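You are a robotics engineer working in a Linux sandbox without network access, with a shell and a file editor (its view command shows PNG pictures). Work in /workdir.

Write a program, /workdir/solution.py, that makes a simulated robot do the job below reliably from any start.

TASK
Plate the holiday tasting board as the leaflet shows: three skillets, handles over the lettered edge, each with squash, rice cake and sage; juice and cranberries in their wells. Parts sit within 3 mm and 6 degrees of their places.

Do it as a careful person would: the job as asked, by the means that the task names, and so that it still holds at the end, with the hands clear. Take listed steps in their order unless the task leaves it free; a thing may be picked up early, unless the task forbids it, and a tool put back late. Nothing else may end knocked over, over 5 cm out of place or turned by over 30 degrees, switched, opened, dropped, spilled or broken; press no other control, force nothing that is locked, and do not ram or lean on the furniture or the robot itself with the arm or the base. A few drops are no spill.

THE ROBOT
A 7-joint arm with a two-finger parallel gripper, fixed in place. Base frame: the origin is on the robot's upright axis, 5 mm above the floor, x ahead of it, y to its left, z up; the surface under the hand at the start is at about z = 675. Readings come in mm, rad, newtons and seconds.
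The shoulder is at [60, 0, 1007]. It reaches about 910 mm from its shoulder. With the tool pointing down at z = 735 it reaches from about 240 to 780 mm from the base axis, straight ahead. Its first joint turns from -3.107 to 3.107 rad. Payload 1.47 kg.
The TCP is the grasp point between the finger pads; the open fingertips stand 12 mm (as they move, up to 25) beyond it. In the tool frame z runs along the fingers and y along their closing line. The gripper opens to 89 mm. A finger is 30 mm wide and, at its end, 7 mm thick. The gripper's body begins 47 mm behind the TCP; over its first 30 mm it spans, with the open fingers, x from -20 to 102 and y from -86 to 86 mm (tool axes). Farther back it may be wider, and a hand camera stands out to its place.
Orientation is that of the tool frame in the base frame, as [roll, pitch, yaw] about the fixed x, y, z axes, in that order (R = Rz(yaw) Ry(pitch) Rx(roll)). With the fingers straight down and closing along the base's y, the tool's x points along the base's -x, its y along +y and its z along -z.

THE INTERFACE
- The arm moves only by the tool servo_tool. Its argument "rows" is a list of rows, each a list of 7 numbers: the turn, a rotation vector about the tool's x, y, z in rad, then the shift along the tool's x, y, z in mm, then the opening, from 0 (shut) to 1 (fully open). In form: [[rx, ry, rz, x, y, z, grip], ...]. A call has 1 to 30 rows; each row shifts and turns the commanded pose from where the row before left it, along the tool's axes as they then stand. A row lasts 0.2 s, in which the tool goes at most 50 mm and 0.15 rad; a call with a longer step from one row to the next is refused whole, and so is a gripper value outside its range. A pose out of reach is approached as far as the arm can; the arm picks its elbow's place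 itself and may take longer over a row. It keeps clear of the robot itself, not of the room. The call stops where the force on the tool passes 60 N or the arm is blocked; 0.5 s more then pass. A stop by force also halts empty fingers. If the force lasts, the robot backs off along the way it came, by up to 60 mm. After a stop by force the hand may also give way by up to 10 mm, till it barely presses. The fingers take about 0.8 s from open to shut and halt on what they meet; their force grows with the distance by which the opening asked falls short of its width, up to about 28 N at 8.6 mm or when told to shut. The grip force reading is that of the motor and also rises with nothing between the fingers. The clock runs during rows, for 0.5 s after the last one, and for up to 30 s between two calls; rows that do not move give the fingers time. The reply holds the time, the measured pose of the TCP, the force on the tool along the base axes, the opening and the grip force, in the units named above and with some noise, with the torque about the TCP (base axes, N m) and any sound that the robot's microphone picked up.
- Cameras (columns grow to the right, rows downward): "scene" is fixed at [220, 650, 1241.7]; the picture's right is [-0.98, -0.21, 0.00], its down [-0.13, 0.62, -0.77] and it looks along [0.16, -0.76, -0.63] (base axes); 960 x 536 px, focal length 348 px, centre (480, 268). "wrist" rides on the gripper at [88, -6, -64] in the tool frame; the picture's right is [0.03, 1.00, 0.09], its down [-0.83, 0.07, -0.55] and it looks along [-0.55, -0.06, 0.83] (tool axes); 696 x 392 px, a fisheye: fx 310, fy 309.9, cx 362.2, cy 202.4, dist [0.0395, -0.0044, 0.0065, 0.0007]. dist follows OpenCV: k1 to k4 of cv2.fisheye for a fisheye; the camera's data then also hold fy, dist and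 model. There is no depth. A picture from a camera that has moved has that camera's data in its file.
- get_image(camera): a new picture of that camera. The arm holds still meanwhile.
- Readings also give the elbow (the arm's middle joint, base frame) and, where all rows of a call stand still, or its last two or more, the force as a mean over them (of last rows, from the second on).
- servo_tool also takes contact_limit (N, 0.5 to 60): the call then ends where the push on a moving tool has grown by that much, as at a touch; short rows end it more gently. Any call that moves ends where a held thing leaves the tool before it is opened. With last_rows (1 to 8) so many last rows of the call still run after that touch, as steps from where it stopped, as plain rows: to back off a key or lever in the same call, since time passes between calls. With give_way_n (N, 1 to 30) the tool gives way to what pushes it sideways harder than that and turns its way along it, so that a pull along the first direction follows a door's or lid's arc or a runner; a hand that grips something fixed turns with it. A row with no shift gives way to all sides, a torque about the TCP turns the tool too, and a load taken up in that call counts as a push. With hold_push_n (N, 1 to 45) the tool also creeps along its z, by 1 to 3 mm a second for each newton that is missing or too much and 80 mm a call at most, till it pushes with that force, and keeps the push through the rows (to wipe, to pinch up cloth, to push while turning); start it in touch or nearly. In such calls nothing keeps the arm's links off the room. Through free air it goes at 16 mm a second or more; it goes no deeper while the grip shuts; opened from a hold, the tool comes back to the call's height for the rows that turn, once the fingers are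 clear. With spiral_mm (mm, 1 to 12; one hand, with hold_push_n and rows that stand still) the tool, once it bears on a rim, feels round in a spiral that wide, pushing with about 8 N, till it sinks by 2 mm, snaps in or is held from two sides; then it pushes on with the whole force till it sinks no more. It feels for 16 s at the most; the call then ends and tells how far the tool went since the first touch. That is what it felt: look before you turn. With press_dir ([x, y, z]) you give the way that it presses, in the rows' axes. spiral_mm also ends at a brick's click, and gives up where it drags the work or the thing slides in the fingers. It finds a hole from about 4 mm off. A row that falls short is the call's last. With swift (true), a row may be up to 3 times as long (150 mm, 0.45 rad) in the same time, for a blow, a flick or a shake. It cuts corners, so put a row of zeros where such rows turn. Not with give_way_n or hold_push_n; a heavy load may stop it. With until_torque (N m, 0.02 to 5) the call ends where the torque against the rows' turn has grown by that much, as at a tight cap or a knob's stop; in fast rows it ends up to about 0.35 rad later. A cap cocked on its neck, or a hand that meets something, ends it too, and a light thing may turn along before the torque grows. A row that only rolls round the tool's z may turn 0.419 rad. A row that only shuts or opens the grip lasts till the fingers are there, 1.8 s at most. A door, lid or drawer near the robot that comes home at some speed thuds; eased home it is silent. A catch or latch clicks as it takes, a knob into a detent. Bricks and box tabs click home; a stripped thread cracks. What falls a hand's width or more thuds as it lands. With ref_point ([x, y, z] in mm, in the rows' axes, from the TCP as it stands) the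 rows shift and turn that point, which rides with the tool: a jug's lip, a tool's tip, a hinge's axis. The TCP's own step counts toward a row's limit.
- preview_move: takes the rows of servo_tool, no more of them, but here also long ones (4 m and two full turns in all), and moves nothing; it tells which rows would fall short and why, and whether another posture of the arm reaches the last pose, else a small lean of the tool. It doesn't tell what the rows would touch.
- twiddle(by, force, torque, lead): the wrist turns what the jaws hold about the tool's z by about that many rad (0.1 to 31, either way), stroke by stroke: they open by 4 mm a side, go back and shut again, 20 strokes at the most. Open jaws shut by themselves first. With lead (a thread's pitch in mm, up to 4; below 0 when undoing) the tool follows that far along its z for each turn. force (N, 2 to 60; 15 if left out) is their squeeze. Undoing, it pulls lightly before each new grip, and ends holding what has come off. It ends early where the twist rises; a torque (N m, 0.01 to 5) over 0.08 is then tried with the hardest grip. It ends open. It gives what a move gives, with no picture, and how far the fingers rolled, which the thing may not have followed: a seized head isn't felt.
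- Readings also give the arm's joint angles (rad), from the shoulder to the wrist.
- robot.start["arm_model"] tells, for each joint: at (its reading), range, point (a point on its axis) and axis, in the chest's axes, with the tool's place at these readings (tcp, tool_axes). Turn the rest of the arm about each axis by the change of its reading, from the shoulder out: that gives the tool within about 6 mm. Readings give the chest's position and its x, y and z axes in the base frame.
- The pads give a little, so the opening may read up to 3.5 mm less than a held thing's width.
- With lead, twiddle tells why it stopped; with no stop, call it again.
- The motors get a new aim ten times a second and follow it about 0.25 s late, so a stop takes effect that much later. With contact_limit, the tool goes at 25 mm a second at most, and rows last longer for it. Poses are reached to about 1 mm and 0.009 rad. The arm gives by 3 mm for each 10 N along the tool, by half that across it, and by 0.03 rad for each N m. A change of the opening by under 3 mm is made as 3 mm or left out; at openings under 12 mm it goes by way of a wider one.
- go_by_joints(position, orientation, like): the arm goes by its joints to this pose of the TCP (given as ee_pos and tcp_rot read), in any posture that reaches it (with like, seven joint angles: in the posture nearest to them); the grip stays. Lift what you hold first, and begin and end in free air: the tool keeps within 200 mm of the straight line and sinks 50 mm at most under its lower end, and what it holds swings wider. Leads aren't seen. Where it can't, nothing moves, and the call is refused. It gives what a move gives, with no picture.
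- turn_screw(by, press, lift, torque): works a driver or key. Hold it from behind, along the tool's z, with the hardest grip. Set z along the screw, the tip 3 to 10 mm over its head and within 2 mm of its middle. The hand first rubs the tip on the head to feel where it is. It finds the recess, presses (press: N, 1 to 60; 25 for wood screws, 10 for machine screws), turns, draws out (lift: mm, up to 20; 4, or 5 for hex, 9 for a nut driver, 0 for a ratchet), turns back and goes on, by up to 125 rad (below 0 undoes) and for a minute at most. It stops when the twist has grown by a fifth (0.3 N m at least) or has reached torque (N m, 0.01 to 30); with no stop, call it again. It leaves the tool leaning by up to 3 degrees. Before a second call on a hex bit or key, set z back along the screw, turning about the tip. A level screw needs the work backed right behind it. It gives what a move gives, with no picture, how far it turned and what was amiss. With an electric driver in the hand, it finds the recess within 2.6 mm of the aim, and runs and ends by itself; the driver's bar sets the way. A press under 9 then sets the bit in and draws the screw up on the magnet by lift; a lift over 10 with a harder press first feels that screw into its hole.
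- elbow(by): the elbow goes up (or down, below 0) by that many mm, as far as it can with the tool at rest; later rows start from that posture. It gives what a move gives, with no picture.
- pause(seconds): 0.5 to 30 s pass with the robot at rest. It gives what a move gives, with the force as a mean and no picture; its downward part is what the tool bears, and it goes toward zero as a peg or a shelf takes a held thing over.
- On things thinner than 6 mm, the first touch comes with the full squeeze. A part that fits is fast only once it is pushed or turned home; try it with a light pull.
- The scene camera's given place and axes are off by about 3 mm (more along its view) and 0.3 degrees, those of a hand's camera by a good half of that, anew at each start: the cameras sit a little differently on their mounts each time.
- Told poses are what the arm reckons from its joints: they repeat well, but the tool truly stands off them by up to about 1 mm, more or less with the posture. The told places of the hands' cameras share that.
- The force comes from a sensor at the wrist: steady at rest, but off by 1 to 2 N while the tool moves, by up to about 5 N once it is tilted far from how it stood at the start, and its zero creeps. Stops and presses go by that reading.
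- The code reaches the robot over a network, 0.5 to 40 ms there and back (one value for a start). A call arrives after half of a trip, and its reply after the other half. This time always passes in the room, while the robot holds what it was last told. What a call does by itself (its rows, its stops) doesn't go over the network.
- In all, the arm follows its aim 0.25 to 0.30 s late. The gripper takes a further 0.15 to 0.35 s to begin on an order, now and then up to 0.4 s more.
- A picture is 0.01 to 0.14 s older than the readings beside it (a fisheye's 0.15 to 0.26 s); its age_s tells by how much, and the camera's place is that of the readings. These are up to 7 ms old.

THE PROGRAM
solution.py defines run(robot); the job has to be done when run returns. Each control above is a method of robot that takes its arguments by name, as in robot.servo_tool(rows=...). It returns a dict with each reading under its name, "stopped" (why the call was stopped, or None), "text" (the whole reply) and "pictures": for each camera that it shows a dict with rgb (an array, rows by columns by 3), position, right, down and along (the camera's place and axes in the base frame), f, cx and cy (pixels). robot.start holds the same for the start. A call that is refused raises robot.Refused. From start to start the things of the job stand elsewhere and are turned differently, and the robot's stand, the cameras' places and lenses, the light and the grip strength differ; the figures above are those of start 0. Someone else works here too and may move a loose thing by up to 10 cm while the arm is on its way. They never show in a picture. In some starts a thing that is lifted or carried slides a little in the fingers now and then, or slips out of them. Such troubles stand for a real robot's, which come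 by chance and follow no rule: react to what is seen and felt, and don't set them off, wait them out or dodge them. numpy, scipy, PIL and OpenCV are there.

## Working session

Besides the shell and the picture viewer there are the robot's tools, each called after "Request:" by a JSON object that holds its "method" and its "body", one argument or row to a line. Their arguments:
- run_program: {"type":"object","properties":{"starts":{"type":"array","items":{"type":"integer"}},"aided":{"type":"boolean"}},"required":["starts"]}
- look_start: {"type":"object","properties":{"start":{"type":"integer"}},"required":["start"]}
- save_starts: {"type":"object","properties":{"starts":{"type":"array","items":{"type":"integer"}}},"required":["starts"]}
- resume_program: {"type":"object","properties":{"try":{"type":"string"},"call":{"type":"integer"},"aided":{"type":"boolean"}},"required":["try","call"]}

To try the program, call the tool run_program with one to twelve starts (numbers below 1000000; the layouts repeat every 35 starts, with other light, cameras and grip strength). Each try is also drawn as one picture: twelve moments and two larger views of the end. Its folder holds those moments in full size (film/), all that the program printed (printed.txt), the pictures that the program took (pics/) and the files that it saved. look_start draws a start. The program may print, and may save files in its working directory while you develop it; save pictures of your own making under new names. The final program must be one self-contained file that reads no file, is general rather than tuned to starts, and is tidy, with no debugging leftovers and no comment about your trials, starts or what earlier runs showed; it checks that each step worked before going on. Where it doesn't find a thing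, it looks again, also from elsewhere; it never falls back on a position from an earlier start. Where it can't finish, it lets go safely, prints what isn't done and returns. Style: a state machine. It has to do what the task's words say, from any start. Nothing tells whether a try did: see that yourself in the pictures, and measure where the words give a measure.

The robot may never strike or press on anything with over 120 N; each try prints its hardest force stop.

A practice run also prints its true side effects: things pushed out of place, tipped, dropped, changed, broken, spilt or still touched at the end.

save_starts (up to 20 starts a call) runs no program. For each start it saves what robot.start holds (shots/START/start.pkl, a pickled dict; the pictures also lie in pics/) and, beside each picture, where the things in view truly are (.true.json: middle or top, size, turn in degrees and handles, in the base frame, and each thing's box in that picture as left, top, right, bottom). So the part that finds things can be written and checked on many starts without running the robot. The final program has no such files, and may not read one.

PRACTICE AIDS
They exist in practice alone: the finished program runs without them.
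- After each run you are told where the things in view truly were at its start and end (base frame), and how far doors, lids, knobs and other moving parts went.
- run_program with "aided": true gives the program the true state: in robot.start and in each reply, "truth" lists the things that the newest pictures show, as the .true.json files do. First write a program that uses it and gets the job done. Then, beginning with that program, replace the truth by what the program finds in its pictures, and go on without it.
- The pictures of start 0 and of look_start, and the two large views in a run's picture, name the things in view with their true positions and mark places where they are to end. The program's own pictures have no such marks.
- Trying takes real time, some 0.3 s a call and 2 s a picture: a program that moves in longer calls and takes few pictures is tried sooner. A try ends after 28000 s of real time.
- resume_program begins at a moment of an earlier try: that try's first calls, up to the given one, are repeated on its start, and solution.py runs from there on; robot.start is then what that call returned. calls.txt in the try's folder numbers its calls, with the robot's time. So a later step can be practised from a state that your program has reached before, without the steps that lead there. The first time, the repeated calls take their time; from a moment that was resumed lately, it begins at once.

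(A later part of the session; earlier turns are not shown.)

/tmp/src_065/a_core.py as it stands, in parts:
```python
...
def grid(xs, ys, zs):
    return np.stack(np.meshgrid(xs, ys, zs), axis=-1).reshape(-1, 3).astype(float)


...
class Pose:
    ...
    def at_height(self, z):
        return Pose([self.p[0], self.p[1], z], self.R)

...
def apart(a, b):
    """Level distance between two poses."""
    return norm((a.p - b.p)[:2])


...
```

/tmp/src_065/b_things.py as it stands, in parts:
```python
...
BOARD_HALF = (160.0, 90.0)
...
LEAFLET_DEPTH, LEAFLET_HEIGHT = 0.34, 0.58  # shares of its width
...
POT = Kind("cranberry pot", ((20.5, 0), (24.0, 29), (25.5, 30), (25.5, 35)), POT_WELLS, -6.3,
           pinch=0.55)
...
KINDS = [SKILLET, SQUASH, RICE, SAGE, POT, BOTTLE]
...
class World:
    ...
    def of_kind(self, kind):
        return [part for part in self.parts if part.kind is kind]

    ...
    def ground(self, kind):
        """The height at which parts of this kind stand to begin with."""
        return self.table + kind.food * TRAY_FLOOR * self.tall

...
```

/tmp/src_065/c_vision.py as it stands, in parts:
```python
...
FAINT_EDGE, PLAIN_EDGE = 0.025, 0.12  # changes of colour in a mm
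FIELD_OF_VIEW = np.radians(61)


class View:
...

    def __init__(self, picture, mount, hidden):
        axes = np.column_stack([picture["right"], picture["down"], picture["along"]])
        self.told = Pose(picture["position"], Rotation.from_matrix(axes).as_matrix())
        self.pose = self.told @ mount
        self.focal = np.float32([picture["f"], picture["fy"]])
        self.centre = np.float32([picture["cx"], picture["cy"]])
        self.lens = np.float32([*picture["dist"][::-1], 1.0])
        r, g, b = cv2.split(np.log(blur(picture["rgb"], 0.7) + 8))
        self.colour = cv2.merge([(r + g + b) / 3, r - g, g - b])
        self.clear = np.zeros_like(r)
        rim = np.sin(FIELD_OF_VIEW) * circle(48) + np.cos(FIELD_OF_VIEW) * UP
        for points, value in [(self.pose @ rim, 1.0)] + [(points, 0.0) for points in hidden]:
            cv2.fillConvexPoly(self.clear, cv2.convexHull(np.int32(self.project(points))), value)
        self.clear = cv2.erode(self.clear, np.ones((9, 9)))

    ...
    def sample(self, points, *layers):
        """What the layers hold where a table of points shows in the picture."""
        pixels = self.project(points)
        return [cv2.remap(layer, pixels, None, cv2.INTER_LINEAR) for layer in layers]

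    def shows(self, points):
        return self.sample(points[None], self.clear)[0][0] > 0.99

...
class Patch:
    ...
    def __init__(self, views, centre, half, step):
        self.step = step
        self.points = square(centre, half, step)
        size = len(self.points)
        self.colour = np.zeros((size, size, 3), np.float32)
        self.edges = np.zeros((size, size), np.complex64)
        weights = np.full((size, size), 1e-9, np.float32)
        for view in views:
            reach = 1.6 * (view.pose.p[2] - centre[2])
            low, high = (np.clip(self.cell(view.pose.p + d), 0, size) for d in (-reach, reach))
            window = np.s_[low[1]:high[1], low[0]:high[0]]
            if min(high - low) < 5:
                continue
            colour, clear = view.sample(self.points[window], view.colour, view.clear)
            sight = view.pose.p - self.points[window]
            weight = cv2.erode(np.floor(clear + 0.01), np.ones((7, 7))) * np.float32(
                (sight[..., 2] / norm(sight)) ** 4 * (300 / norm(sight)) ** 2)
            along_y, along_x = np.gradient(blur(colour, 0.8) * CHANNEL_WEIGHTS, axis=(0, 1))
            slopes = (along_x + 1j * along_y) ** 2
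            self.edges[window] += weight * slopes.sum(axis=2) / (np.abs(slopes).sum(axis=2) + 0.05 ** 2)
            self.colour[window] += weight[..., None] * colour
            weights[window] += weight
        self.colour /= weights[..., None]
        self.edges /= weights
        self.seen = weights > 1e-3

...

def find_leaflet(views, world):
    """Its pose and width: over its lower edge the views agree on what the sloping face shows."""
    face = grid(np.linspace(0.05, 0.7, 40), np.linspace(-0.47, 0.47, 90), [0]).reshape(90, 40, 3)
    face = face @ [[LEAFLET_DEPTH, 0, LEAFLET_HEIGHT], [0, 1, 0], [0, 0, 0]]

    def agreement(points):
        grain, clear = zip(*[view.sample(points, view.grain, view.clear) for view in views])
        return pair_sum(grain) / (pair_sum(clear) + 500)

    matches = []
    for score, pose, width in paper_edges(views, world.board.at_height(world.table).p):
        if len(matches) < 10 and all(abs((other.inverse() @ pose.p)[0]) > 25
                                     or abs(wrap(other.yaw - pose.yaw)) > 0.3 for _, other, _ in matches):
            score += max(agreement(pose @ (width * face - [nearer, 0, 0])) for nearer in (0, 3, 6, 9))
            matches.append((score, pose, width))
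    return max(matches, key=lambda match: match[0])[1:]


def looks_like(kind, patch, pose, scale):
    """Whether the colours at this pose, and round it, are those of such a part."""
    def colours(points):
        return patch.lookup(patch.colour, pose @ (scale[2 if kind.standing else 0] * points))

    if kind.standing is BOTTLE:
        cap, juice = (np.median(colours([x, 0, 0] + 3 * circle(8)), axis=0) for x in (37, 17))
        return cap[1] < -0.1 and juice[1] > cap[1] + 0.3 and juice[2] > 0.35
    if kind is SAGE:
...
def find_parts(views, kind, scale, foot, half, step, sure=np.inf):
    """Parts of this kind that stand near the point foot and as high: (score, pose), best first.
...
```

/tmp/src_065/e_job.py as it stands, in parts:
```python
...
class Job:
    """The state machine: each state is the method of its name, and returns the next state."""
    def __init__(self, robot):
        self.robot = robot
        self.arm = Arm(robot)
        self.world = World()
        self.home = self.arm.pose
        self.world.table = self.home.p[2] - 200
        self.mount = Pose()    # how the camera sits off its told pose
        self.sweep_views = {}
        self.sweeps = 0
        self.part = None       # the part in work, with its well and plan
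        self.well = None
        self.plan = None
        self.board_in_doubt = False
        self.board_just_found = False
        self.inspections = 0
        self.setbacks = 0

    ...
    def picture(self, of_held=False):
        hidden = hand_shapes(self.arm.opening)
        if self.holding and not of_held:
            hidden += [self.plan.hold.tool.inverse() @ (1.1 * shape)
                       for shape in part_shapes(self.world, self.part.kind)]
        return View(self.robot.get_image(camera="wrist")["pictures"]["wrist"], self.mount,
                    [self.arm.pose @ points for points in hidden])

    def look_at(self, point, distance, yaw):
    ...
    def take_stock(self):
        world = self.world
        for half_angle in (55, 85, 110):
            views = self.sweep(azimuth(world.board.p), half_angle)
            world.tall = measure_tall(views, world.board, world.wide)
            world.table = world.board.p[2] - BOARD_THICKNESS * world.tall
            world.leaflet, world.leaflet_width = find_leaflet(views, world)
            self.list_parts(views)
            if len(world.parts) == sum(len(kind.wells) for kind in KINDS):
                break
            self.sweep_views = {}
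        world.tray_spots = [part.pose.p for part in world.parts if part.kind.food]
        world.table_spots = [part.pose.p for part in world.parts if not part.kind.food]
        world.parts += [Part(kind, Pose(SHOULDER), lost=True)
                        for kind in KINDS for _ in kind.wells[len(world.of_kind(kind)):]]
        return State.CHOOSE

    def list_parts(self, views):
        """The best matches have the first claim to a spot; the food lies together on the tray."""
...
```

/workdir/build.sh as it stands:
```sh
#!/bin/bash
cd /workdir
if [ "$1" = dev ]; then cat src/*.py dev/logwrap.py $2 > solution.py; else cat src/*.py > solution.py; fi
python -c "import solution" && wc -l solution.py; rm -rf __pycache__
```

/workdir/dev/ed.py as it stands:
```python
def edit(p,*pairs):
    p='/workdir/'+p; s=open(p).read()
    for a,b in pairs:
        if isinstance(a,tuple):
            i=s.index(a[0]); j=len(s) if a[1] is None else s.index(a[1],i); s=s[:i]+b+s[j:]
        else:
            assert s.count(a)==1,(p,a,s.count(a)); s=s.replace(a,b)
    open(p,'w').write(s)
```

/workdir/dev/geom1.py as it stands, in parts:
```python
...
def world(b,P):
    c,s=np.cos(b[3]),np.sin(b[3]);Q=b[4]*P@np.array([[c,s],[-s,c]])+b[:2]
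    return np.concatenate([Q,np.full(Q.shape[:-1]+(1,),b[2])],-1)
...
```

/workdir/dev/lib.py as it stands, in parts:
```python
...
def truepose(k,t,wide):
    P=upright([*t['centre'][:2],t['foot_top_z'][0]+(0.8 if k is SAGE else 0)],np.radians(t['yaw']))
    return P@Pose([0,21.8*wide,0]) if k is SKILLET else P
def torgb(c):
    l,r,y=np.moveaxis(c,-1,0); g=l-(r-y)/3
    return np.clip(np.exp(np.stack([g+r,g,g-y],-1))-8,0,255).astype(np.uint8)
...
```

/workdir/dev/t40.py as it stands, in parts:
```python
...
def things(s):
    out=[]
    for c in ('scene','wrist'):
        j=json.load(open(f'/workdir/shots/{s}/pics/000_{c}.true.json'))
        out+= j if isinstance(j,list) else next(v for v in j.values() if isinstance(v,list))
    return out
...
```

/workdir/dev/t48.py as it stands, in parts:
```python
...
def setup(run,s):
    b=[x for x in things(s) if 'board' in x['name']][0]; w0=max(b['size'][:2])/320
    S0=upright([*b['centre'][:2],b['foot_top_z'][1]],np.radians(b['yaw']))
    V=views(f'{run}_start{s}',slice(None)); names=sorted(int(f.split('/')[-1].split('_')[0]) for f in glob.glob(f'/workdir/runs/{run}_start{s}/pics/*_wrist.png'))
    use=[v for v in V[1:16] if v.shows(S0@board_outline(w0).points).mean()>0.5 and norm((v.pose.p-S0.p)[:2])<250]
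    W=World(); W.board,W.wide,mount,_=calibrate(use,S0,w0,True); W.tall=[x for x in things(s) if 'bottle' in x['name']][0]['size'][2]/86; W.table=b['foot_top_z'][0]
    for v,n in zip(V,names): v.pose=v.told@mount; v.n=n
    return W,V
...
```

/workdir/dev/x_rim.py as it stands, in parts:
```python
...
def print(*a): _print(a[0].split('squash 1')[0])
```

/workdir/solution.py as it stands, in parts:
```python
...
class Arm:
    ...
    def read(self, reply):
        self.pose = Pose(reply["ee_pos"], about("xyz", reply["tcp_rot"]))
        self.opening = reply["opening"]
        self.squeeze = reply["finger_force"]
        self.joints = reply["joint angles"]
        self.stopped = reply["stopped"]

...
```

```bash
cd /workdir/dev && python3 - <<'E'
from ed import edit
edit('src/c_vision.py',
('''FIELD_OF_VIEW = np.radians(61)
''','''PLAIN_WOOD, PLAIN_PAPER = np.array([[4.5, 0.34, 0.33], [5.2, 0.10, 0.11]])  # without a colour cast
FIELD_OF_VIEW = np.radians(61)
'''),
('''    def __init__(self, picture, mount, hidden):
''','''    def __init__(self, picture, mount, hidden, cast=0.0):
'''),
('''        self.clear = np.zeros_like(r)
''','''        self.cast = cast
        self.clear = np.zeros_like(r)
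'''),
('''weight[..., None] * colour
''','''weight[..., None] * (colour - view.cast)
'''),
('''def find_leaflet(views, world):
    """Its pose and width: over its lower edge the views agree on what the sloping face shows."""
    face = grid(np.linspace(0.05, 0.7, 40), np.linspace(-0.47, 0.47, 90), [0]).reshape(90, 40, 3)
    face = face @ [[LEAFLET_DEPTH, 0, LEAFLET_HEIGHT], [0, 1, 0], [0, 0, 0]]

    def agreement''','''def leaflet_face(width):
    face = grid(np.linspace(0.05, 0.7, 40), np.linspace(-0.47, 0.47, 90), [0]).reshape(90, 40, 3)
    return width * face @ [[LEAFLET_DEPTH, 0, LEAFLET_HEIGHT], [0, 1, 0], [0, 0, 0]]


def find_leaflet(views, world):
    """Its pose and width: over its lower edge the views agree on what the sloping face shows."""
    def agreement'''),
('''pose @ (width * face - [nearer, 0, 0])) for nearer in (0, 3, 6, 9))''','''pose @ (leaflet_face(width) - [nearer, 0, 0])) for nearer in (0, 3, 6, 9))'''),
('''def looks_like(kind''','''def colour_cast(views, world):
    """What light and camera add to every colour: the board tells the red, the leaflet the yellow."""
    def off(plain, points):
        colours = [view.sample(points[None], view.colour)[0][0][view.shows(points)] for view in views]
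        return np.median(np.vstack(colours + [plain]), axis=0) - plain

    wood = world.board @ (world.wide * grid(*[np.arange(10 - half, half - 9, 6) for half in BOARD_HALF], [0]))
    paper = world.leaflet @ leaflet_face(world.leaflet_width).reshape(-1, 3)
    return off(PLAIN_WOOD, wood) * [0, 0.75, 0] + off(PLAIN_PAPER, paper) * [0, 0, 1]


def looks_like(kind'''))
edit('src/e_job.py',
('''        self.sweep_views = {}
        self.sweeps = 0
''','''        self.cast = 0.0
        self.sweep_views = {}
        self.sweeps = 0
'''),
('''for points in hidden])
''','''for points in hidden], self.cast)
'''),
('''            self.list_parts(views)
''','''            self.cast = colour_cast(views, world)
            for view in views:
                view.cast = self.cast
            self.list_parts(views)
'''))
E
cat > t63.py <<'E'
from t48 import *
import copy
def tinted(v,gain):
    u=copy.copy(v); u.__dict__.pop('grain',None); rgb=np.clip(torgb(v.colour)*np.exp(gain),0,255); r,g,b=cv2.split(np.log(np.float32(rgb)+8)); u.colour=cv2.merge([(r+g+b)/3,r-g,g-b]); return u
def count(W,V,T):
    J=Job.__new__(Job); J.world=W; J.list_parts(V); ok=0
    for p in W.parts: ok+= p.kind is POT or any(NAMES[p.kind] in t['name'] and apart(truepose(p.kind,t,W.wide),p.pose)<8 for t in T)
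    return f'{ok}/{len(W.parts)}'
for s in [int(a) for a in sys.argv[1:]]:
    W,V=setup('065',s); V=V[1:19]; T=things(s); W.leaflet,W.leaflet_width=find_leaflet(V,W); c0=colour_cast(V,W); print(s,c0,end=' ')
    for want in ([c0[1],c0[2]],[.25,0],[-.25,0],[0,.22],[0,-.22]):
        U=[tinted(v,np.array([want[0]-c0[1],0,-(want[1]-c0[2])])) for v in V]; a=count(W,U,T); c=colour_cast(U,W)
        for u in U: u.cast=c
        print('|',a,'>',count(W,U,T),end=' ',flush=True)
    print()
E
(python3 t63.py 313 310 311 312 314 > /tmp/a.txt 2>&1 &  python3 t63.py 315 316 317 318 319 > /tmp/b.txt 2>&1; wait); cat /tmp/a.txt /tmp/b.txt
```

```text
313 [ 0.    0.17 -0.04] | 13/13 > 16/16 | 6/6 > 16/16 | 13/13 > 16/16 | 13/13 > 16/16 | 16/16 > 16/16 
310 [-0.    0.03  0.05] | 15/15 > 15/15 | 6/6 > 15/15 | 12/12 > 15/15 | 14/14 > 16/16 | 16/16 > 15/15 
311 [ 0.   -0.04 -0.11] | 16/16 > 16/16 | 6/6 > 16/16 | 10/10 > 16/16 | 13/13 > 16/16 | 14/14 > 16/16 
312 [-0.    0.01  0.04] | 16/16 > 16/16 | 6/6 > 16/16 | 12/12 > 16/16 | 13/13 > 16/16 | 16/16 > 16/16 
314 [0.   0.02 0.01] | 16/16 > 16/16 | 7/7 > 16/16 | 13/13 > 16/16 | 13/13 > 16/16 | 16/16 > 16/16 
315 [ 0.    0.1  -0.07] | 16/16 > 16/16 | 6/6 > 16/16 | 14/14 > 16/16 | 12/12 > 16/16 | 15/15 > 16/16 
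316 [ 0.   -0.   -0.01] | 16/16 > 16/16 | 6/6 > 16/16 | 16/16 > 16/16 | 13/13 > 16/16 | 16/16 > 16/16 
317 [0.   0.01 0.02] | 16/16 > 16/16 | 7/7 > 16/16 | 10/10 > 16/16 | 13/13 > 16/16 | 16/16 > 16/16 
318 [0.   0.   0.05] | 16/16 > 16/16 | 7/7 > 16/16 | 11/11 > 16/16 | 13/13 > 16/16 | 16/16 > 16/16 
319 [0.   0.03 0.02] | 16/16 > 16/16 | 7/7 > 16/16 | 10/10 > 16/16 | 12/12 > 16/16 | 16/16 > 16/16 
```

```bash
cd /workdir/dev && cat > t64.py <<'E'
from t48 import *
W,V0=setup('065',310); T=things(310); print([v.n for v in V0[:40]])
for sel in (slice(1,19),slice(1,14),slice(1,16)):
    V=V0[sel]; W.leaflet,W.leaflet_width=find_leaflet(V,W); c=colour_cast(V,W)
    for v in V: v.cast=c
    J=Job.__new__(Job); J.world=W; J.list_parts(V)
    print({k.name:len(W.of_kind(k)) for k in KINDS}, W.leaflet.p, W.leaflet.yaw)
    for k in KINDS:
        if len(W.of_kind(k))<len(k.wells):
            print(k.name,[(round(float(s),2),p.p) for s,p in find_parts(V,k,W.scale,W.board.at_height(W.ground(k)).p,760,2.0,sure=0.6)][:6])
E
python3 t64.py; sed -n 1,140p ../runs/065_start310/calls.txt | grep -c get_image
```

```text
[0, 6, 9, 12, 16, 19, 22, 26, 29, 32, 36, 42, 45, 49, 52, 56, 70, 76, 81, 87, 91, 97, 107, 111, 122, 139, 144, 149, 159, 176, 179, 182, 186, 197, 219, 222, 226, 229, 233, 237]
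{'skillet': 2, 'squash': 3, 'rice cake': 3, 'sage': 3, 'cranberry pot': 1, 'juice bottle': 3} [665.42 -59.1  719.  ] -0.15340932506126662
skillet [(0.93, array([ 512.7, -348.3,  719. ])), (0.93, array([ 414.7, -246.3,  719. ]))]
{'skillet': 3, 'squash': 3, 'rice cake': 3, 'sage': 3, 'cranberry pot': 1, 'juice bottle': 3} [665.42 -59.1  719.  ] -0.15340932506126662
{'skillet': 3, 'squash': 3, 'rice cake': 3, 'sage': 3, 'cranberry pot': 1, 'juice bottle': 3} [665.42 -59.1  719.  ] -0.15340932506126662
28
```

```bash
cd /workdir && ./build.sh && awk 'length>110' solution.py && python3 -m pyflakes solution.py 2>&1 | head; rm -rf /tmp/src_066 && cp -r src /tmp/src_066
```

```text
2075 solution.py
python3.13: No module named pyflakes
```

Request:
{"method": "run_program", "body": {
  "starts": [313,320,321,322,323,324,325,326,327,328,329,330]
}}

```text
start 313: the program ran to its end; ended at 854 s after 631 calls; force stops 0; side effects: none; picture: runs/067_start313/film.png
truly, at the start (base frame, mm): tasting board middle [552.0, 168.0, 705.0], turned -67.0 degrees; mini skillet middle [479.0, -114.0, 705.0], turned 35.0 degrees; small juice bottle middle [403.0, 95.0, 735.0], turned -16.0 degrees; squash slice middle [432.0, 409.0, 706.0], turned -178.0 degrees; rice cake middle [413.0, 511.0, 708.0], turned 4.0 degrees; sage tip middle [408.0, 559.0, 708.0], turned -36.0 degrees; mini skillet middle [569.0, -267.0, 705.0], turned 41.0 degrees; small juice bottle middle [679.0, -160.0, 735.0], turned 60.0 degrees; squash slice middle [509.0, 436.0, 706.0], turned 74.0 degrees; rice cake middle [521.0, 512.0, 708.0], turned -92.0 degrees; sage tip middle [486.0, 579.0, 708.0], turned -28.0 degrees; mini skillet middle [703.0, -53.0, 705.0], turned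 -134.0 degrees; small juice bottle middle [607.0, -100.0, 735.0], turned 87.0 degrees; squash slice middle [587.0, 455.0, 706.0], turned 156.0 degrees; rice cake middle [589.0, 515.0, 708.0], turned 101.0 degrees; sage tip middle [564.0, 600.0, 708.0], turned -20.0 degrees
truly, at the end (base frame, mm): tasting board middle [622.0, 180.0, 705.0], turned -67.0 degrees; mini skillet middle [540.0, 253.0, 718.0], turned -67.0 degrees; small juice bottle middle [673.0, 202.0, 749.0], turned -9.0 degrees; squash slice middle [560.0, 262.0, 719.0], turned -171.0 degrees; rice cake middle [560.0, 261.0, 736.0], turned -4.0 degrees; sage tip middle [560.0, 261.0, 755.0], turned -67.0 degrees; mini skillet middle [616.0, 70.0, 718.0], turned -67.0 degrees; small juice bottle middle [626.0, 312.0, 749.0], turned 68.0 degrees; squash slice middle [598.0, 171.0, 719.0], turned 67.0 degrees; rice cake middle [598.0, 170.0, 736.0], turned -99.0 degrees; sage tip middle [598.0, 170.0, 755.0], turned -67.0 degrees; mini skillet middle [578.0, 162.0, 718.0], turned -67.0 degrees; small juice bottle middle [650.0, 256.0, 749.0], turned 95.0 degrees; squash slice middle [636.0, 79.0, 719.0], turned 163.0 degrees; rice cake middle [635.0, 78.0, 736.0], turned 94.0 degrees; sage tip middle [635.0, 78.0, 755.0], turned -68.0 degrees
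CALIBRATE: the board is no longer where it was seen
The board is plated.

start 320: the program ran to its end; ended at 819 s after 563 calls; force stops 0; side effects: none; picture: runs/067_start320/film.png
truly, at the start (base frame, mm): tasting board middle [531.0, -6.0, 811.0], turned 84.0 degrees; mini skillet middle [280.0, -263.0, 811.0], turned -6.0 degrees; small juice bottle middle [309.0, -60.0, 846.0], turned -72.0 degrees; squash slice middle [465.0, 341.0, 811.0], turned -42.0 degrees; rice cake middle [485.0, 415.0, 813.0], turned -124.0 degrees; sage tip middle [537.0, 495.0, 813.0], turned -72.0 degrees; mini skillet middle [391.0, -296.0, 811.0], turned -23.0 degrees; small juice bottle middle [428.0, -427.0, 846.0], turned -27.0 degrees; squash slice middle [546.0, 305.0, 811.0], turned 43.0 degrees; rice cake middle [565.0, 389.0, 813.0], turned -144.0 degrees; sage tip middle [618.0, 463.0, 813.0], turned -64.0 degrees; mini skillet middle [519.0, -307.0, 811.0], turned -10.0 degrees; small juice bottle middle [394.0, -536.0, 846.0], turned 167.0 degrees; squash slice middle [621.0, 257.0, 811.0], turned 68.0 degrees; rice cake middle [660.0, 330.0, 813.0], turned -57.0 degrees; sage tip middle [700.0, 431.0, 813.0], turned -56.0 degrees
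truly, at the end (base frame, mm): tasting board middle [532.0, -6.0, 811.0], turned 84.0 degrees; mini skillet middle [587.0, -13.0, 826.0], turned 84.0 degrees; small juice bottle middle [455.0, -136.0, 861.0], turned -79.0 degrees; squash slice middle [552.0, -123.0, 827.0], turned -49.0 degrees; rice cake middle [551.0, -123.0, 847.0], turned -130.0 degrees; sage tip middle [552.0, -124.0, 868.0], turned -96.0 degrees; mini skillet middle [577.0, -126.0, 826.0], turned 83.0 degrees; small juice bottle middle [469.0, 1.0, 861.0], turned -18.0 degrees; squash slice middle [575.0, 105.0, 827.0], turned 35.0 degrees; rice cake middle [563.0, -10.0, 847.0], turned -150.0 degrees; sage tip middle [564.0, -10.0, 868.0], turned -96.0 degrees; mini skillet middle [599.0, 104.0, 826.0], turned 85.0 degrees; small juice bottle middle [462.0, -68.0, 861.0], turned 176.0 degrees; squash slice middle [563.0, -10.0, 827.0], turned 62.0 degrees; rice cake middle [576.0, 106.0, 847.0], turned -62.0 degrees; sage tip middle [575.0, 105.0, 868.0], turned -97.0 degrees
GRASP: the skillet does not stay level in this hold
GRASP: the squash is not under the fingers
The board is plated.

start 321: the program ran to its end; ended at 851 s after 664 calls; force stops 0; side effects: none; picture: runs/067_start321/film.png
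truly, at the start (base frame, mm): tasting board middle [253.0, 389.0, 844.0], turned 33.0 degrees; mini skillet middle [490.0, 41.0, 844.0], turned 149.0 degrees; small juice bottle middle [541.0, -107.0, 876.0], turned -85.0 degrees; squash slice middle [68.0, 484.0, 845.0], turned -110.0 degrees; rice cake middle [11.0, 554.0, 847.0], turned 57.0 degrees; sage tip middle [-29.0, 617.0, 846.0], turned -10.0 degrees; mini skillet middle [412.0, 164.0, 844.0], turned 131.0 degrees; small juice bottle middle [293.0, 140.0, 876.0], turned -62.0 degrees; squash slice middle [129.0, 571.0, 845.0], turned 174.0 degrees; rice cake middle [68.0, 605.0, 847.0], turned 40.0 degrees; sage tip middle [36.0, 672.0, 846.0], turned -2.0 degrees; mini skillet middle [665.0, 325.0, 844.0], turned -129.0 degrees; small juice bottle middle [690.0, 170.0, 876.0], turned -27.0 degrees; squash slice middle [210.0, 620.0, 845.0], turned -32.0 degrees; rice cake middle [137.0, 662.0, 847.0], turned 143.0 degrees; sage tip middle [102.0, 727.0, 846.0], turned 6.0 degrees
truly, at the end (base frame, mm): tasting board middle [253.0, 389.0, 844.0], turned 33.0 degrees; mini skillet middle [187.0, 278.0, 858.0], turned 34.0 degrees; small juice bottle middle [160.0, 405.0, 891.0], turned -81.0 degrees; squash slice middle [173.0, 298.0, 859.0], turned -107.0 degrees; rice cake middle [174.0, 299.0, 877.0], turned 46.0 degrees; sage tip middle [173.0, 299.0, 897.0], turned 33.0 degrees; mini skillet middle [284.0, 342.0, 858.0], turned 33.0 degrees; small juice bottle middle [218.0, 443.0, 891.0], turned -59.0 degrees; squash slice middle [270.0, 363.0, 859.0], turned 163.0 degrees; rice cake middle [271.0, 363.0, 877.0], turned 28.0 degrees; sage tip middle [271.0, 363.0, 897.0], turned 33.0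 degrees; mini skillet middle [381.0, 406.0, 858.0], turned 34.0 degrees; small juice bottle middle [101.0, 366.0, 891.0], turned -23.0 degrees; squash slice middle [367.0, 427.0, 859.0], turned -28.0 degrees; rice cake middle [368.0, 427.0, 877.0], turned 132.0 degrees; sage tip middle [368.0, 427.0, 897.0], turned 33.0 degrees
GRASP: the skillet is not under the fingers
GRASP: the rice cake did not get there: stopped in row 1: the held thing left the tool; the commanded pose is now the measured one
GRASP: the cranberry pot has slipped out of the fingers
SEARCH: looking for the cranberry pot
GRASP: the fingers did not get hold of the cranberry pot
The board is plated.

start 322: the program ran to its end; ended at 803 s after 590 calls; force stops 0; side effects: none; picture: runs/067_start322/film.png
truly, at the start (base frame, mm): tasting board middle [580.0, -120.0, 761.0], turned -88.0 degrees; mini skillet middle [513.0, -589.0, 761.0], turned -2.0 degrees; small juice bottle middle [517.0, -470.0, 790.0], turned 74.0 degrees; squash slice middle [523.0, 141.0, 762.0], turned -77.0 degrees; rice cake middle [516.0, 225.0, 764.0], turned 47.0 degrees; sage tip middle [536.0, 298.0, 764.0], turned -49.0 degrees; mini skillet middle [382.0, -227.0, 761.0], turned -15.0 degrees; small juice bottle middle [700.0, -443.0, 790.0], turned -38.0 degrees; squash slice middle [605.0, 160.0, 762.0], turned 173.0 degrees; rice cake middle [598.0, 240.0, 764.0], turned 118.0 degrees; sage tip middle [613.0, 300.0, 764.0], turned -41.0 degrees; mini skillet middle [535.0, -377.0, 761.0], turned -109.0 degrees; small juice bottle middle [406.0, -504.0, 790.0], turned 180.0 degrees; squash slice middle [707.0, 150.0, 762.0], turned 133.0 degrees; rice cake middle [662.0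, 224.0, 764.0], turned 102.0 degrees; sage tip middle [690.0, 302.0, 764.0], turned -33.0 degrees
truly, at the end (base frame, mm): tasting board middle [580.0, -120.0, 761.0], turned -88.0 degrees; mini skillet middle [528.0, -233.0, 774.0], turned -88.0 degrees; small juice bottle middle [640.0, -50.0, 802.0], turned 75.0 degrees; squash slice middle [547.0, -9.0, 775.0], turned -71.0 degrees; rice cake middle [546.0, -8.0, 791.0], turned 48.0 degrees; sage tip middle [546.0, -9.0, 808.0], turned -88.0 degrees; mini skillet middle [522.0, -9.0, 774.0], turned -88.0 degrees; small juice bottle middle [637.0, 17.0, 802.0], turned -36.0 degrees; squash slice middle [550.0, -121.0, 775.0], turned 175.0 degrees; rice cake middle [553.0, -232.0, 791.0], turned 119.0 degrees; sage tip middle [549.0, -121.0, 808.0], turned -89.0 degrees; mini skillet middle [525.0, -121.0, 774.0], turned -88.0 degrees; small juice bottle middle [641.0, -117.0, 802.0], turned -179.0 degrees; squash slice middle [553.0, -233.0, 775.0], turned 134.0 degrees; rice cake middle [549.0, -120.0, 791.0], turned 103.0 degrees; sage tip middle [551.0, -233.0, 808.0], turned -88.0 degrees
GRASP: the rice cake is not under the fingers
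The board is plated.

start 323: the program ran to its end; ended at 790 s after 575 calls; force stops 0; side effects: none; picture: runs/067_start323/film.png
truly, at the start (base frame, mm): tasting board middle [567.0, 163.0, 823.0], turned -84.0 degrees; mini skillet middle [361.0, -11.0, 823.0], turned -141.0 degrees; small juice bottle middle [441.0, -176.0, 855.0], turned 149.0 degrees; squash slice middle [296.0, 450.0, 824.0], turned -25.0 degrees; rice cake middle [337.0, 505.0, 826.0], turned -154.0 degrees; sage tip middle [337.0, 613.0, 826.0], turned -55.0 degrees; mini skillet middle [542.0, -124.0, 823.0], turned 28.0 degrees; small juice bottle middle [614.0, -331.0, 855.0], turned -25.0 degrees; squash slice middle [403.0, 433.0, 824.0], turned -154.0 degrees; rice cake middle [427.0, 497.0, 826.0], turned 167.0 degrees; sage tip middle [430.0, 605.0, 826.0], turned -47.0 degrees; mini skillet middle [676.0, -103.0, 823.0], turned -9.0 degrees; small juice bottle middle [625.0, -221.0, 855.0], turned -51.0 degrees; squash slice middle [497.0, 424.0, 824.0], turned 42.0 degrees; rice cake middle [523.0, 490.0, 826.0], turned 112.0 degrees; sage tip middle [523.0, 596.0, 826.0], turned -39.0 degrees
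truly, at the end (base frame, mm): tasting board middle [567.0, 163.0, 823.0], turned -84.0 degrees; mini skillet middle [510.0, 156.0, 837.0], turned -84.0 degrees; small juice bottle middle [629.0, 169.0, 869.0], turned 155.0 degrees; squash slice middle [524.0, 275.0, 838.0], turned -34.0 degrees; rice cake middle [523.0, 274.0, 856.0], turned -163.0 degrees; sage tip middle [523.0, 274.0, 876.0], turned -84.0 degrees; mini skillet middle [524.0, 43.0, 837.0], turned -84.0 degrees; small juice bottle middle [614.0, 307.0, 869.0], turned -19.0 degrees; squash slice middle [535.0, 160.0, 838.0], turned -163.0 degrees; rice cake middle [535.0, 160.0, 856.0], turned 157.0 degrees; sage tip middle [535.0, 158.0, 876.0], turned -84.0 degrees; mini skillet middle [499.0, 272.0, 837.0], turned -84.0 degrees; small juice bottle middle [622.0, 238.0, 869.0], turned -45.0 degrees; squash slice middle [548.0, 46.0, 838.0], turned 33.0 degrees; rice cake middle [548.0, 46.0, 856.0], turned 104.0 degrees; sage tip middle [548.0, 46.0, 876.0], turned -84.0 degrees
GRASP: the skillet is not under the fingers
GRASP: the rice cake did not get there: stopped in row 1: the held thing left the tool; the commanded pose is now the measured one
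The board is plated.

start 324: the program ran to its end; ended at 730 s after 546 calls; force stops 0; side effects: none; picture: runs/067_start324/film.png
truly, at the start (base frame, mm): tasting board middle [528.0, 102.0, 741.0], turned -78.0 degrees; mini skillet middle [361.0, 72.0, 741.0], turned -8.0 degrees; small juice bottle middle [380.0, -222.0, 770.0], turned -108.0 degrees; squash slice middle [464.0, 348.0, 742.0], turned -45.0 degrees; rice cake middle [416.0, 427.0, 744.0], turned 131.0 degrees; sage tip middle [433.0, 501.0, 744.0], turned -44.0 degrees; mini skillet middle [475.0, -151.0, 741.0], turned -17.0 degrees; small juice bottle middle [683.0, -282.0, 770.0], turned 20.0 degrees; squash slice middle [535.0, 339.0, 742.0], turned -159.0 degrees; rice cake middle [544.0, 436.0, 744.0], turned -135.0 degrees; sage tip middle [519.0, 509.0, 744.0], turned -36.0 degrees; mini skillet middle [573.0, -193.0, 741.0], turned -12.0 degrees; small juice bottle middle [356.0, -124.0, 770.0], turned -120.0 degrees; squash slice middle [610.0, 387.0, 742.0], turned -29.0 degrees; rice cake middle [602.0, 468.0, 744.0], turned 106.0 degrees; sage tip middle [604.0, 518.0, 744.0], turned -28.0 degrees
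truly, at the end (base frame, mm): tasting board middle [528.0, 102.0, 741.0], turned -78.0 degrees; mini skillet middle [500.0, -5.0, 754.0], turned -79.0 degrees; small juice bottle middle [582.0, 114.0, 783.0], turned -97.0 degrees; squash slice middle [483.0, 195.0, 755.0], turned -49.0 degrees; rice cake middle [482.0, 194.0, 771.0], turned 127.0 degrees; sage tip middle [482.0, 193.0, 789.0], turned -79.0 degrees; mini skillet middle [461.0, 191.0, 754.0], turned -79.0 degrees; small juice bottle middle [558.0, 231.0, 783.0], turned 32.0 degrees; squash slice middle [502.0, 97.0, 755.0], turned -163.0 degrees; rice cake middle [501.0, 97.0, 771.0], turned -138.0 degrees; sage tip middle [501.0, 97.0, 789.0], turned -78.0 degrees; mini skillet middle [480.0, 93.0, 754.0], turned -78.0 degrees; small juice bottle middle [570.0, 172.0, 783.0], turned -108.0 degrees; squash slice middle [521.0, -1.0, 755.0], turned -33.0 degrees; rice cake middle [521.0, -1.0, 771.0], turned 103.0 degrees; sage tip middle [521.0, -1.0, 789.0], turned -79.0 degrees
GRASP: the skillet has slipped out of the fingers
SEARCH: looking for the skillet
The board is plated.

start 325: the program ran to its end; ended at 887 s after 641 calls; force stops 0; side effects: none; picture: runs/067_start325/film.png
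truly, at the start (base frame, mm): tasting board middle [393.0, -151.0, 778.0], turned -136.0 degrees; mini skillet middle [192.0, -372.0, 778.0], turned -1.0 degrees; small juice bottle middle [335.0, -520.0, 812.0], turned -63.0 degrees; squash slice middle [435.0, 141.0, 779.0], turned -11.0 degrees; rice cake middle [430.0, 218.0, 781.0], turned -28.0 degrees; sage tip middle [440.0, 290.0, 781.0], turned -45.0 degrees; mini skillet middle [383.0, -416.0, 778.0], turned -83.0 degrees; small juice bottle middle [403.0, -627.0, 812.0], turned 74.0 degrees; squash slice middle [533.0, 152.0, 779.0], turned -157.0 degrees; rice cake middle [513.0, 207.0, 781.0], turned -38.0 degrees; sage tip middle [529.0, 298.0, 781.0], turned -37.0 degrees; mini skillet middle [646.0, -518.0, 778.0], turned 70.0 degrees; small juice bottle middle [504.0, -582.0, 812.0], turned -47.0 degrees; squash slice middle [611.0, 143.0, 779.0], turned 36.0 degrees; rice cake middle [637.0, 217.0, 781.0], turned 108.0 degrees; sage tip middle [618.0, 306.0, 781.0], turned -29.0 degrees
truly, at the end (base frame, mm): tasting board middle [393.0, -149.0, 778.0], turned -136.0 degrees; mini skillet middle [358.0, -111.0, 793.0], turned -136.0 degrees; small juice bottle middle [434.0, -191.0, 826.0], turned -64.0 degrees; squash slice middle [450.0, -54.0, 794.0], turned -12.0 degrees; rice cake middle [450.0, -55.0, 813.0], turned -29.0 degrees; sage tip middle [450.0, -55.0, 833.0], turned -136.0 degrees; mini skillet middle [435.0, -38.0, 793.0], turned -136.0 degrees; small juice bottle middle [479.0, -147.0, 826.0], turned 73.0 degrees; squash slice middle [374.0, -127.0, 794.0], turned -159.0 degrees; rice cake middle [373.0, -128.0, 813.0], turned -39.0 degrees; sage tip middle [374.0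, -129.0, 833.0], turned -136.0 degrees; mini skillet middle [281.0, -184.0, 793.0], turned -136.0 degrees; small juice bottle middle [525.0, -102.0, 826.0], turned -63.0 degrees; squash slice middle [298.0, -201.0, 794.0], turned 36.0 degrees; rice cake middle [298.0, -201.0, 813.0], turned 107.0 degrees; sage tip middle [297.0, -201.0, 833.0], turned -136.0 degrees
GRASP: the squash is not under the fingers
CARRY: the juice bottle has slipped out of the fingers
SEARCH: looking for the juice bottle
CARRY: the board is not where it was
The board is plated.

start 326: the program ran to its end; ended at 945 s after 731 calls; force stops 0; side effects: none; picture: runs/067_start326/film.png
truly, at the start (base frame, mm): tasting board middle [515.0, -75.0, 671.0], turned -92.0 degrees; mini skillet middle [333.0, -276.0, 671.0], turned -7.0 degrees; small juice bottle middle [636.0, -483.0, 702.0], turned -61.0 degrees; squash slice middle [430.0, 197.0, 671.0], turned 119.0 degrees; rice cake middle [442.0, 261.0, 673.0], turned 78.0 degrees; sage tip middle [468.0, 323.0, 673.0], turned -61.0 degrees; mini skillet middle [440.0, -305.0, 671.0], turned -28.0 degrees; small juice bottle middle [346.0, -385.0, 702.0], turned -24.0 degrees; squash slice middle [535.0, 172.0, 671.0], turned 93.0 degrees; rice cake middle [526.0, 228.0, 673.0], turned 141.0 degrees; sage tip middle [547.0, 307.0, 673.0], turned -53.0 degrees; mini skillet middle [647.0, -364.0, 671.0], turned 55.0 degrees; small juice bottle middle [552.0, -313.0, 702.0], turned -106.0 degrees; squash slice middle [619.0, 141.0, 671.0], turned 38.0 degrees; rice cake middle [595.0, 240.0, 673.0], turned 65.0 degrees; sage tip middle [627.0, 292.0, 673.0], turned -45.0 degrees
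truly, at the end (base frame, mm): tasting board middle [515.0, -75.0, 671.0], turned -92.0 degrees; mini skillet middle [466.0, -74.0, 684.0], turned -92.0 degrees; small juice bottle middle [575.0, 44.0, 715.0], turned -35.0 degrees; squash slice middle [492.0, 26.0, 685.0], turned 117.0 degrees; rice cake middle [490.0, 26.0, 703.0], turned 76.0 degrees; sage tip middle [492.0, 26.0, 722.0], turned -92.0 degrees; mini skillet middle [470.0, 27.0, 684.0], turned -92.0 degrees; small juice bottle middle [571.0, -77.0, 715.0], turned -26.0 degrees; squash slice middle [488.0, -74.0, 685.0], turned 121.0 degrees; rice cake middle [488.0, -74.0, 703.0], turned 139.0 degrees; sage tip middle [488.0, -75.0, 722.0], turned -92.0 degrees; mini skillet middle [462.0, -175.0, 684.0], turned -91.0 degrees; small juice bottle middle [573.0, -17.0, 715.0], turned -109.0 degrees; squash slice middle [484.0, -175.0, 685.0], turned 21.0 degrees; rice cake middle [483.0, -175.0, 703.0], turned 63.0 degrees; sage tip middle [483.0, -176.0, 722.0], turned -92.0 degrees
GRASP: the rice cake did not get there: stopped in row 1: the held thing left the tool; the commanded pose is now the measured one
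GRASP: the juice bottle has slipped out of the fingers
SEARCH: looking for the juice bottle
CARRY: the fallen juice bottle has slipped out of the fingers
SEARCH: looking for the fallen juice bottle
The board is plated.

start 327: the program ran to its end; ended at 816 s after 567 calls; force stops 0; side effects: none; picture: runs/067_start327/film.png
truly, at the start (base frame, mm): tasting board middle [436.0, 128.0, 674.0], turned -15.0 degrees; mini skillet middle [440.0, -159.0, 674.0], turned -14.0 degrees; small juice bottle middle [459.0, -39.0, 706.0], turned 113.0 degrees; squash slice middle [341.0, 331.0, 674.0], turned -73.0 degrees; rice cake middle [323.0, 427.0, 676.0], turned 7.0 degrees; sage tip middle [313.0, 485.0, 676.0], turned -34.0 degrees; mini skillet middle [380.0, -348.0, 674.0], turned -83.0 degrees; small juice bottle middle [567.0, -264.0, 706.0], turned -94.0 degrees; squash slice middle [412.0, 384.0, 674.0], turned -109.0 degrees; rice cake middle [396.0, 443.0, 676.0], turned -168.0 degrees; sage tip middle [393.0, 507.0, 676.0], turned -26.0 degrees; mini skillet middle [691.0, -218.0, 674.0], turned 156.0 degrees; small juice bottle middle [611.0, -295.0, 706.0], turned -109.0 degrees; squash slice middle [496.0, 374.0, 674.0], turned 9.0 degrees; rice cake middle [487.0, 454.0, 676.0], turned -41.0 degrees; sage tip middle [473.0, 529.0, 676.0], turned -18.0 degrees
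truly, at the end (base frame, mm): tasting board middle [436.0, 128.0, 674.0], turned -15.0 degrees; mini skillet middle [315.0, 106.0, 688.0], turned -15.0 degrees; small juice bottle middle [452.0, 187.0, 719.0], turned 112.0 degrees; squash slice middle [322.0, 130.0, 689.0], turned -73.0 degrees; rice cake middle [322.0, 129.0, 706.0], turned 7.0 degrees; sage tip middle [323.0, 129.0, 726.0], turned -15.0 degrees; mini skillet middle [422.0, 76.0, 688.0], turned -15.0 degrees; small juice bottle middle [324.0, 221.0, 719.0], turned -109.0 degrees; squash slice middle [428.0, 100.0, 689.0], turned -124.0 degrees; rice cake middle [428.0, 99.0, 706.0], turned -168.0 degrees; sage tip middle [428.0, 100.0, 726.0], turned -16.0 degrees; mini skillet middle [526.0, 48.0, 688.0], turned -17.0 degrees; small juice bottle middle [388.0, 203.0, 719.0], turned -110.0 degrees; squash slice middle [532.0, 71.0, 689.0], turned 9.0 degrees; rice cake middle [534.0, 71.0, 706.0], turned -41.0 degrees; sage tip middle [533.0, 70.0, 726.0], turned -16.0 degrees
GRASP: the skillet does not stay level in this hold
CARRY: the board is not where it was
The board is plated.

start 328: the program ran to its end; ended at 840 s after 635 calls; force stops 0; side effects: none; picture: runs/067_start328/film.png
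truly, at the start (base frame, mm): tasting board middle [439.0, -169.0, 765.0], turned -113.0 degrees; mini skillet middle [282.0, -407.0, 765.0], turned 110.0 degrees; small juice bottle middle [371.0, -728.0, 802.0], turned -15.0 degrees; squash slice middle [509.0, 150.0, 766.0], turned -175.0 degrees; rice cake middle [508.0, 249.0, 769.0], turned 0.0 degrees; sage tip middle [527.0, 313.0, 768.0], turned -62.0 degrees; mini skillet middle [405.0, -449.0, 765.0], turned -12.0 degrees; small juice bottle middle [298.0, -589.0, 802.0], turned 37.0 degrees; squash slice middle [588.0, 144.0, 766.0], turned 147.0 degrees; rice cake middle [581.0, 205.0, 769.0], turned 147.0 degrees; sage tip middle [622.0, 293.0, 768.0], turned -54.0 degrees; mini skillet middle [564.0, -462.0, 765.0], turned -23.0 degrees; small juice bottle middle [502.0, -578.0, 802.0], turned 79.0 degrees; squash slice middle [653.0, 117.0, 766.0], turned 26.0 degrees; rice cake middle [674.0, 187.0, 769.0], turned -48.0 degrees; sage tip middle [717.0, 272.0, 768.0], turned -46.0 degrees
truly, at the end (base frame, mm): tasting board middle [439.0, -169.0, 765.0], turned -113.0 degrees; mini skillet middle [433.0, -39.0, 781.0], turned -113.0 degrees; small juice bottle middle [551.0, -65.0, 817.0], turned -9.0 degrees; squash slice middle [456.0, -50.0, 782.0], turned 178.0 degrees; rice cake middle [455.0, -49.0, 803.0], turned -7.0 degrees; sage tip middle [455.0, -51.0, 825.0], turned -112.0 degrees; mini skillet middle [343.0, -254.0, 781.0], turned -113.0 degrees; small juice bottle middle [499.0, -193.0, 817.0], turned 44.0 degrees; squash slice middle [411.0, -157.0, 782.0], turned 154.0 degrees; rice cake middle [410.0, -157.0, 803.0], turned 140.0 degrees; sage tip middle [410.0, -157.0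, 825.0], turned -112.0 degrees; mini skillet middle [387.0, -146.0, 781.0], turned -113.0 degrees; small juice bottle middle [526.0, -129.0, 817.0], turned 86.0 degrees; squash slice middle [365.0, -263.0, 782.0], turned 18.0 degrees; rice cake middle [365.0, -263.0, 803.0], turned -56.0 degrees; sage tip middle [366.0, -264.0, 825.0], turned -113.0 degrees
GRASP: the skillet is not under the fingers
The board is plated.

start 329: the program ran to its end; ended at 786 s after 597 calls; force stops 0; side effects: none; picture: runs/067_start329/film.png
truly, at the start (base frame, mm): tasting board middle [449.0, 6.0, 670.0], turned -82.0 degrees; mini skillet middle [434.0, -257.0, 670.0], turned 83.0 degrees; small juice bottle middle [485.0, -448.0, 700.0], turned -101.0 degrees; squash slice middle [373.0, 270.0, 671.0], turned 70.0 degrees; rice cake middle [362.0, 347.0, 673.0], turned -95.0 degrees; sage tip middle [370.0, 404.0, 673.0], turned -48.0 degrees; mini skillet middle [580.0, -291.0, 670.0], turned -6.0 degrees; small juice bottle middle [456.0, -359.0, 700.0], turned 135.0 degrees; squash slice middle [461.0, 272.0, 671.0], turned 173.0 degrees; rice cake middle [429.0, 333.0, 673.0], turned 20.0 degrees; sage tip middle [445.0, 407.0, 673.0], turned -40.0 degrees; mini skillet middle [845.0, -252.0, 670.0], turned -65.0 degrees; small juice bottle middle [728.0, -187.0, 700.0], turned 10.0 degrees; squash slice middle [539.0, 256.0, 671.0], turned 33.0 degrees; rice cake middle [504.0, 320.0, 673.0], turned 170.0 degrees; sage tip middle [521.0, 409.0, 673.0], turned -32.0 degrees
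truly, at the end (base frame, mm): tasting board middle [449.0, 6.0, 670.0], turned -82.0 degrees; mini skillet middle [401.0, 0.0, 683.0], turned -82.0 degrees; small juice bottle middle [494.0, 72.0, 712.0], turned -93.0 degrees; squash slice middle [410.0, 99.0, 684.0], turned 63.0 degrees; rice cake middle [410.0, 99.0, 701.0], turned -102.0 degrees; sage tip middle [410.0, 100.0, 718.0], turned -83.0 degrees; mini skillet middle [388.0, 97.0, 683.0], turned -83.0 degrees; small juice bottle middle [503.0, 14.0, 712.0], turned 143.0 degrees; squash slice middle [436.0, -96.0, 684.0], turned 165.0 degrees; rice cake middle [423.0, 2.0, 701.0], turned 13.0 degrees; sage tip middle [423.0, 2.0, 718.0], turned -83.0 degrees; mini skillet middle [414.0, -98.0, 683.0], turned -82.0 degrees; small juice bottle middle [488.0, 131.0, 712.0], turned 17.0 degrees; squash slice middle [424.0, 2.0, 684.0], turned 26.0 degrees; rice cake middle [435.0, -96.0, 701.0], turned 163.0 degrees; sage tip middle [435.0, -96.0, 718.0], turned -82.0 degrees
GRASP: the squash has slipped out of the fingers
SEARCH: looking for the squash
The board is plated.

start 330: the program ran to its end; ended at 865 s after 628 calls; force stops 0; side effects: none; picture: runs/067_start330/film.png
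truly, at the start (base frame, mm): tasting board middle [478.0, 95.0, 684.0], turned 107.0 degrees; mini skillet middle [450.0, -192.0, 684.0], turned -35.0 degrees; small juice bottle middle [686.0, -262.0, 712.0], turned 107.0 degrees; squash slice middle [358.0, 339.0, 685.0], turned -49.0 degrees; rice cake middle [342.0, 423.0, 687.0], turned -113.0 degrees; sage tip middle [354.0, 485.0, 687.0], turned -43.0 degrees; mini skillet middle [549.0, -317.0, 684.0], turned 112.0 degrees; small juice bottle middle [659.0, 40.0, 712.0], turned 46.0 degrees; squash slice middle [447.0, 351.0, 685.0], turned -103.0 degrees; rice cake middle [425.0, 404.0, 687.0], turned 122.0 degrees; sage tip middle [430.0, 494.0, 687.0], turned -35.0 degrees; mini skillet middle [702.0, -84.0, 684.0], turned 25.0 degrees; small juice bottle middle [853.0, -105.0, 712.0], turned 8.0 degrees; squash slice middle [526.0, 368.0, 685.0], turned 115.0 degrees; rice cake middle [512.0, 425.0, 687.0], turned -127.0 degrees; sage tip middle [505.0, 503.0, 687.0], turned -27.0 degrees
truly, at the end (base frame, mm): tasting board middle [442.0, 54.0, 684.0], turned 106.0 degrees; mini skillet middle [492.0, 68.0, 696.0], turned 106.0 degrees; small juice bottle middle [404.0, -22.0, 724.0], turned 107.0 degrees; squash slice middle [500.0, -40.0, 697.0], turned -48.0 degrees; rice cake middle [499.0, -38.0, 713.0], turned -111.0 degrees; sage tip middle [500.0, -39.0, 730.0], turned -74.0 degrees; mini skillet middle [522.0, -33.0, 696.0], turned 106.0 degrees; small juice bottle middle [387.0, 38.0, 724.0], turned 47.0 degrees; squash slice middle [470.0, 62.0, 697.0], turned -146.0 degrees; rice cake middle [470.0, 62.0, 713.0], turned 123.0 degrees; sage tip middle [471.0, 62.0, 730.0], turned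 -74.0 degrees; mini skillet middle [464.0, 171.0, 696.0], turned 106.0 degrees; small juice bottle middle [421.0, -84.0, 724.0], turned 69.0 degrees; squash slice middle [442.0, 164.0, 697.0], turned 41.0 degrees; rice cake middle [441.0, 164.0, 713.0], turned -126.0 degrees; sage tip middle [442.0, 164.0, 730.0], turned -74.0 degrees
CALIBRATE: the board is no longer where it was seen
GRASP: the rice cake did not get there: stopped in row 1: the held thing left the tool; the commanded pose is now the measured one
The board is plated.
```

```bash
cd /workdir && cmp solution.py runs/067_start313/solution.py && echo "solution.py is the version that ran" 
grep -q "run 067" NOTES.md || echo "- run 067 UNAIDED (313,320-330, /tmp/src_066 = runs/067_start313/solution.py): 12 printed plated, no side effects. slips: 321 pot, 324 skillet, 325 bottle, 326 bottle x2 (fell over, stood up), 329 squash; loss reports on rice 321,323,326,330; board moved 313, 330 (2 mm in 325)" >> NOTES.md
python3 - <<'E'
s=open('/workdir/dev/ends.py').read().rstrip()
if "'067'" not in s:
    assert s.endswith('}')
    s=s[:-1]+'''\'067':{
313:"622 180 705 -67;540 253 718 -67;673 202 749 -9;560 262 719 -171;560 261 736 -4;560 261 755 -67;616 70 718 -67;626 312 749 68;598 171 719 67;598 170 736 -99;598 170 755 -67;578 162 718 -67;650 256 749 95;636 79 719 163;635 78 736 94;635 78 755 -68",
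320:"532 -6 811 84;587 -13 826 84;455 -136 861 -79;552 -123 827 -49;551 -123 847 -130;552 -124 868 -96;577 -126 826 83;469 1 861 -18;575 105 827 35;563 -10 847 -150;564 -10 868 -96;599 104 826 85;462 -68 861 176;563 -10 827 62;576 106 847 -62;575 105 868 -97",
321:"253 389 844 33;187 278 858 34;160 405 891 -81;173 298 859 -107;174 299 877 46;173 299 897 33;284 342 858 33;218 443 891 -59;270 363 859 163;271 363 877 28;271 363 897 33;381 406 858 34;101 366 891 -23;367 427 859 -28;368 427 877 132;368 427 897 33",
322:"580 -120 761 -88;528 -233 774 -88;640 -50 802 75;547 -9 775 -71;546 -8 791 48;546 -9 808 -88;522 -9 774 -88;637 17 802 -36;550 -121 775 175;553 -232 791 119;549 -121 808 -89;525 -121 774 -88;641 -117 802 -179;553 -233 775 134;549 -120 791 103;551 -233 808 -88",
323:"567 163 823 -84;510 156 837 -84;629 169 869 155;524 275 838 -34;523 274 856 -163;523 274 876 -84;524 43 837 -84;614 307 869 -19;535 160 838 -163;535 160 856 157;535 158 876 -84;499 272 837 -84;622 238 869 -45;548 46 838 33;548 46 856 104;548 46 876 -84",
324:"528 102 741 -78;500 -5 754 -79;582 114 783 -97;483 195 755 -49;482 194 771 127;482 193 789 -79;461 191 754 -79;558 231 783 32;502 97 755 -163;501 97 771 -138;501 97 789 -78;480 93 754 -78;570 172 783 -108;521 -1 755 -33;521 -1 771 103;521 -1 789 -79",
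325:"393 -149 778 -136;358 -111 793 -136;434 -191 826 -64;450 -54 794 -12;450 -55 813 -29;450 -55 833 -136;435 -38 793 -136;479 -147 826 73;374 -127 794 -159;373 -128 813 -39;374 -129 833 -136;281 -184 793 -136;525 -102 826 -63;298 -201 794 36;298 -201 813 107;297 -201 833 -136",
326:"515 -75 671 -92;466 -74 684 -92;575 44 715 -35;492 26 685 117;490 26 703 76;492 26 722 -92;470 27 684 -92;571 -77 715 -26;488 -74 685 121;488 -74 703 139;488 -75 722 -92;462 -175 684 -91;573 -17 715 -109;484 -175 685 21;483 -175 703 63;483 -176 722 -92",
327:"436 128 674 -15;315 106 688 -15;452 187 719 112;322 130 689 -73;322 129 706 7;323 129 726 -15;422 76 688 -15;324 221 719 -109;428 100 689 -124;428 99 706 -168;428 100 726 -16;526 48 688 -17;388 203 719 -110;532 71 689 9;534 71 706 -41;533 70 726 -16",
328:"439 -169 765 -113;433 -39 781 -113;551 -65 817 -9;456 -50 782 178;455 -49 803 -7;455 -51 825 -112;343 -254 781 -113;499 -193 817 44;411 -157 782 154;410 -157 803 140;410 -157 825 -112;387 -146 781 -113;526 -129 817 86;365 -263 782 18;365 -263 803 -56;366 -264 825 -113",
329:"449 6 670 -82;401 0 683 -82;494 72 712 -93;410 99 684 63;410 99 701 -102;410 100 718 -83;388 97 683 -83;503 14 712 143;436 -96 684 165;423 2 701 13;423 2 718 -83;414 -98 683 -82;488 131 712 17;424 2 684 26;435 -96 701 163;435 -96 718 -82",
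330:"442 54 684 106;492 68 696 106;404 -22 724 107;500 -40 697 -48;499 -38 713 -111;500 -39 730 -74;522 -33 696 106;387 38 724 47;470 62 697 -146;470 62 713 123;471 62 730 -74;464 171 696 106;421 -84 724 69;442 164 697 41;441 164 713 -126;442 164 730 -74"},
}
'''
    open('/workdir/dev/ends.py','w').write(s)
E
ls runs/067_start330/pics | wc -l
```

```text
solution.py is the version that ran
292
```

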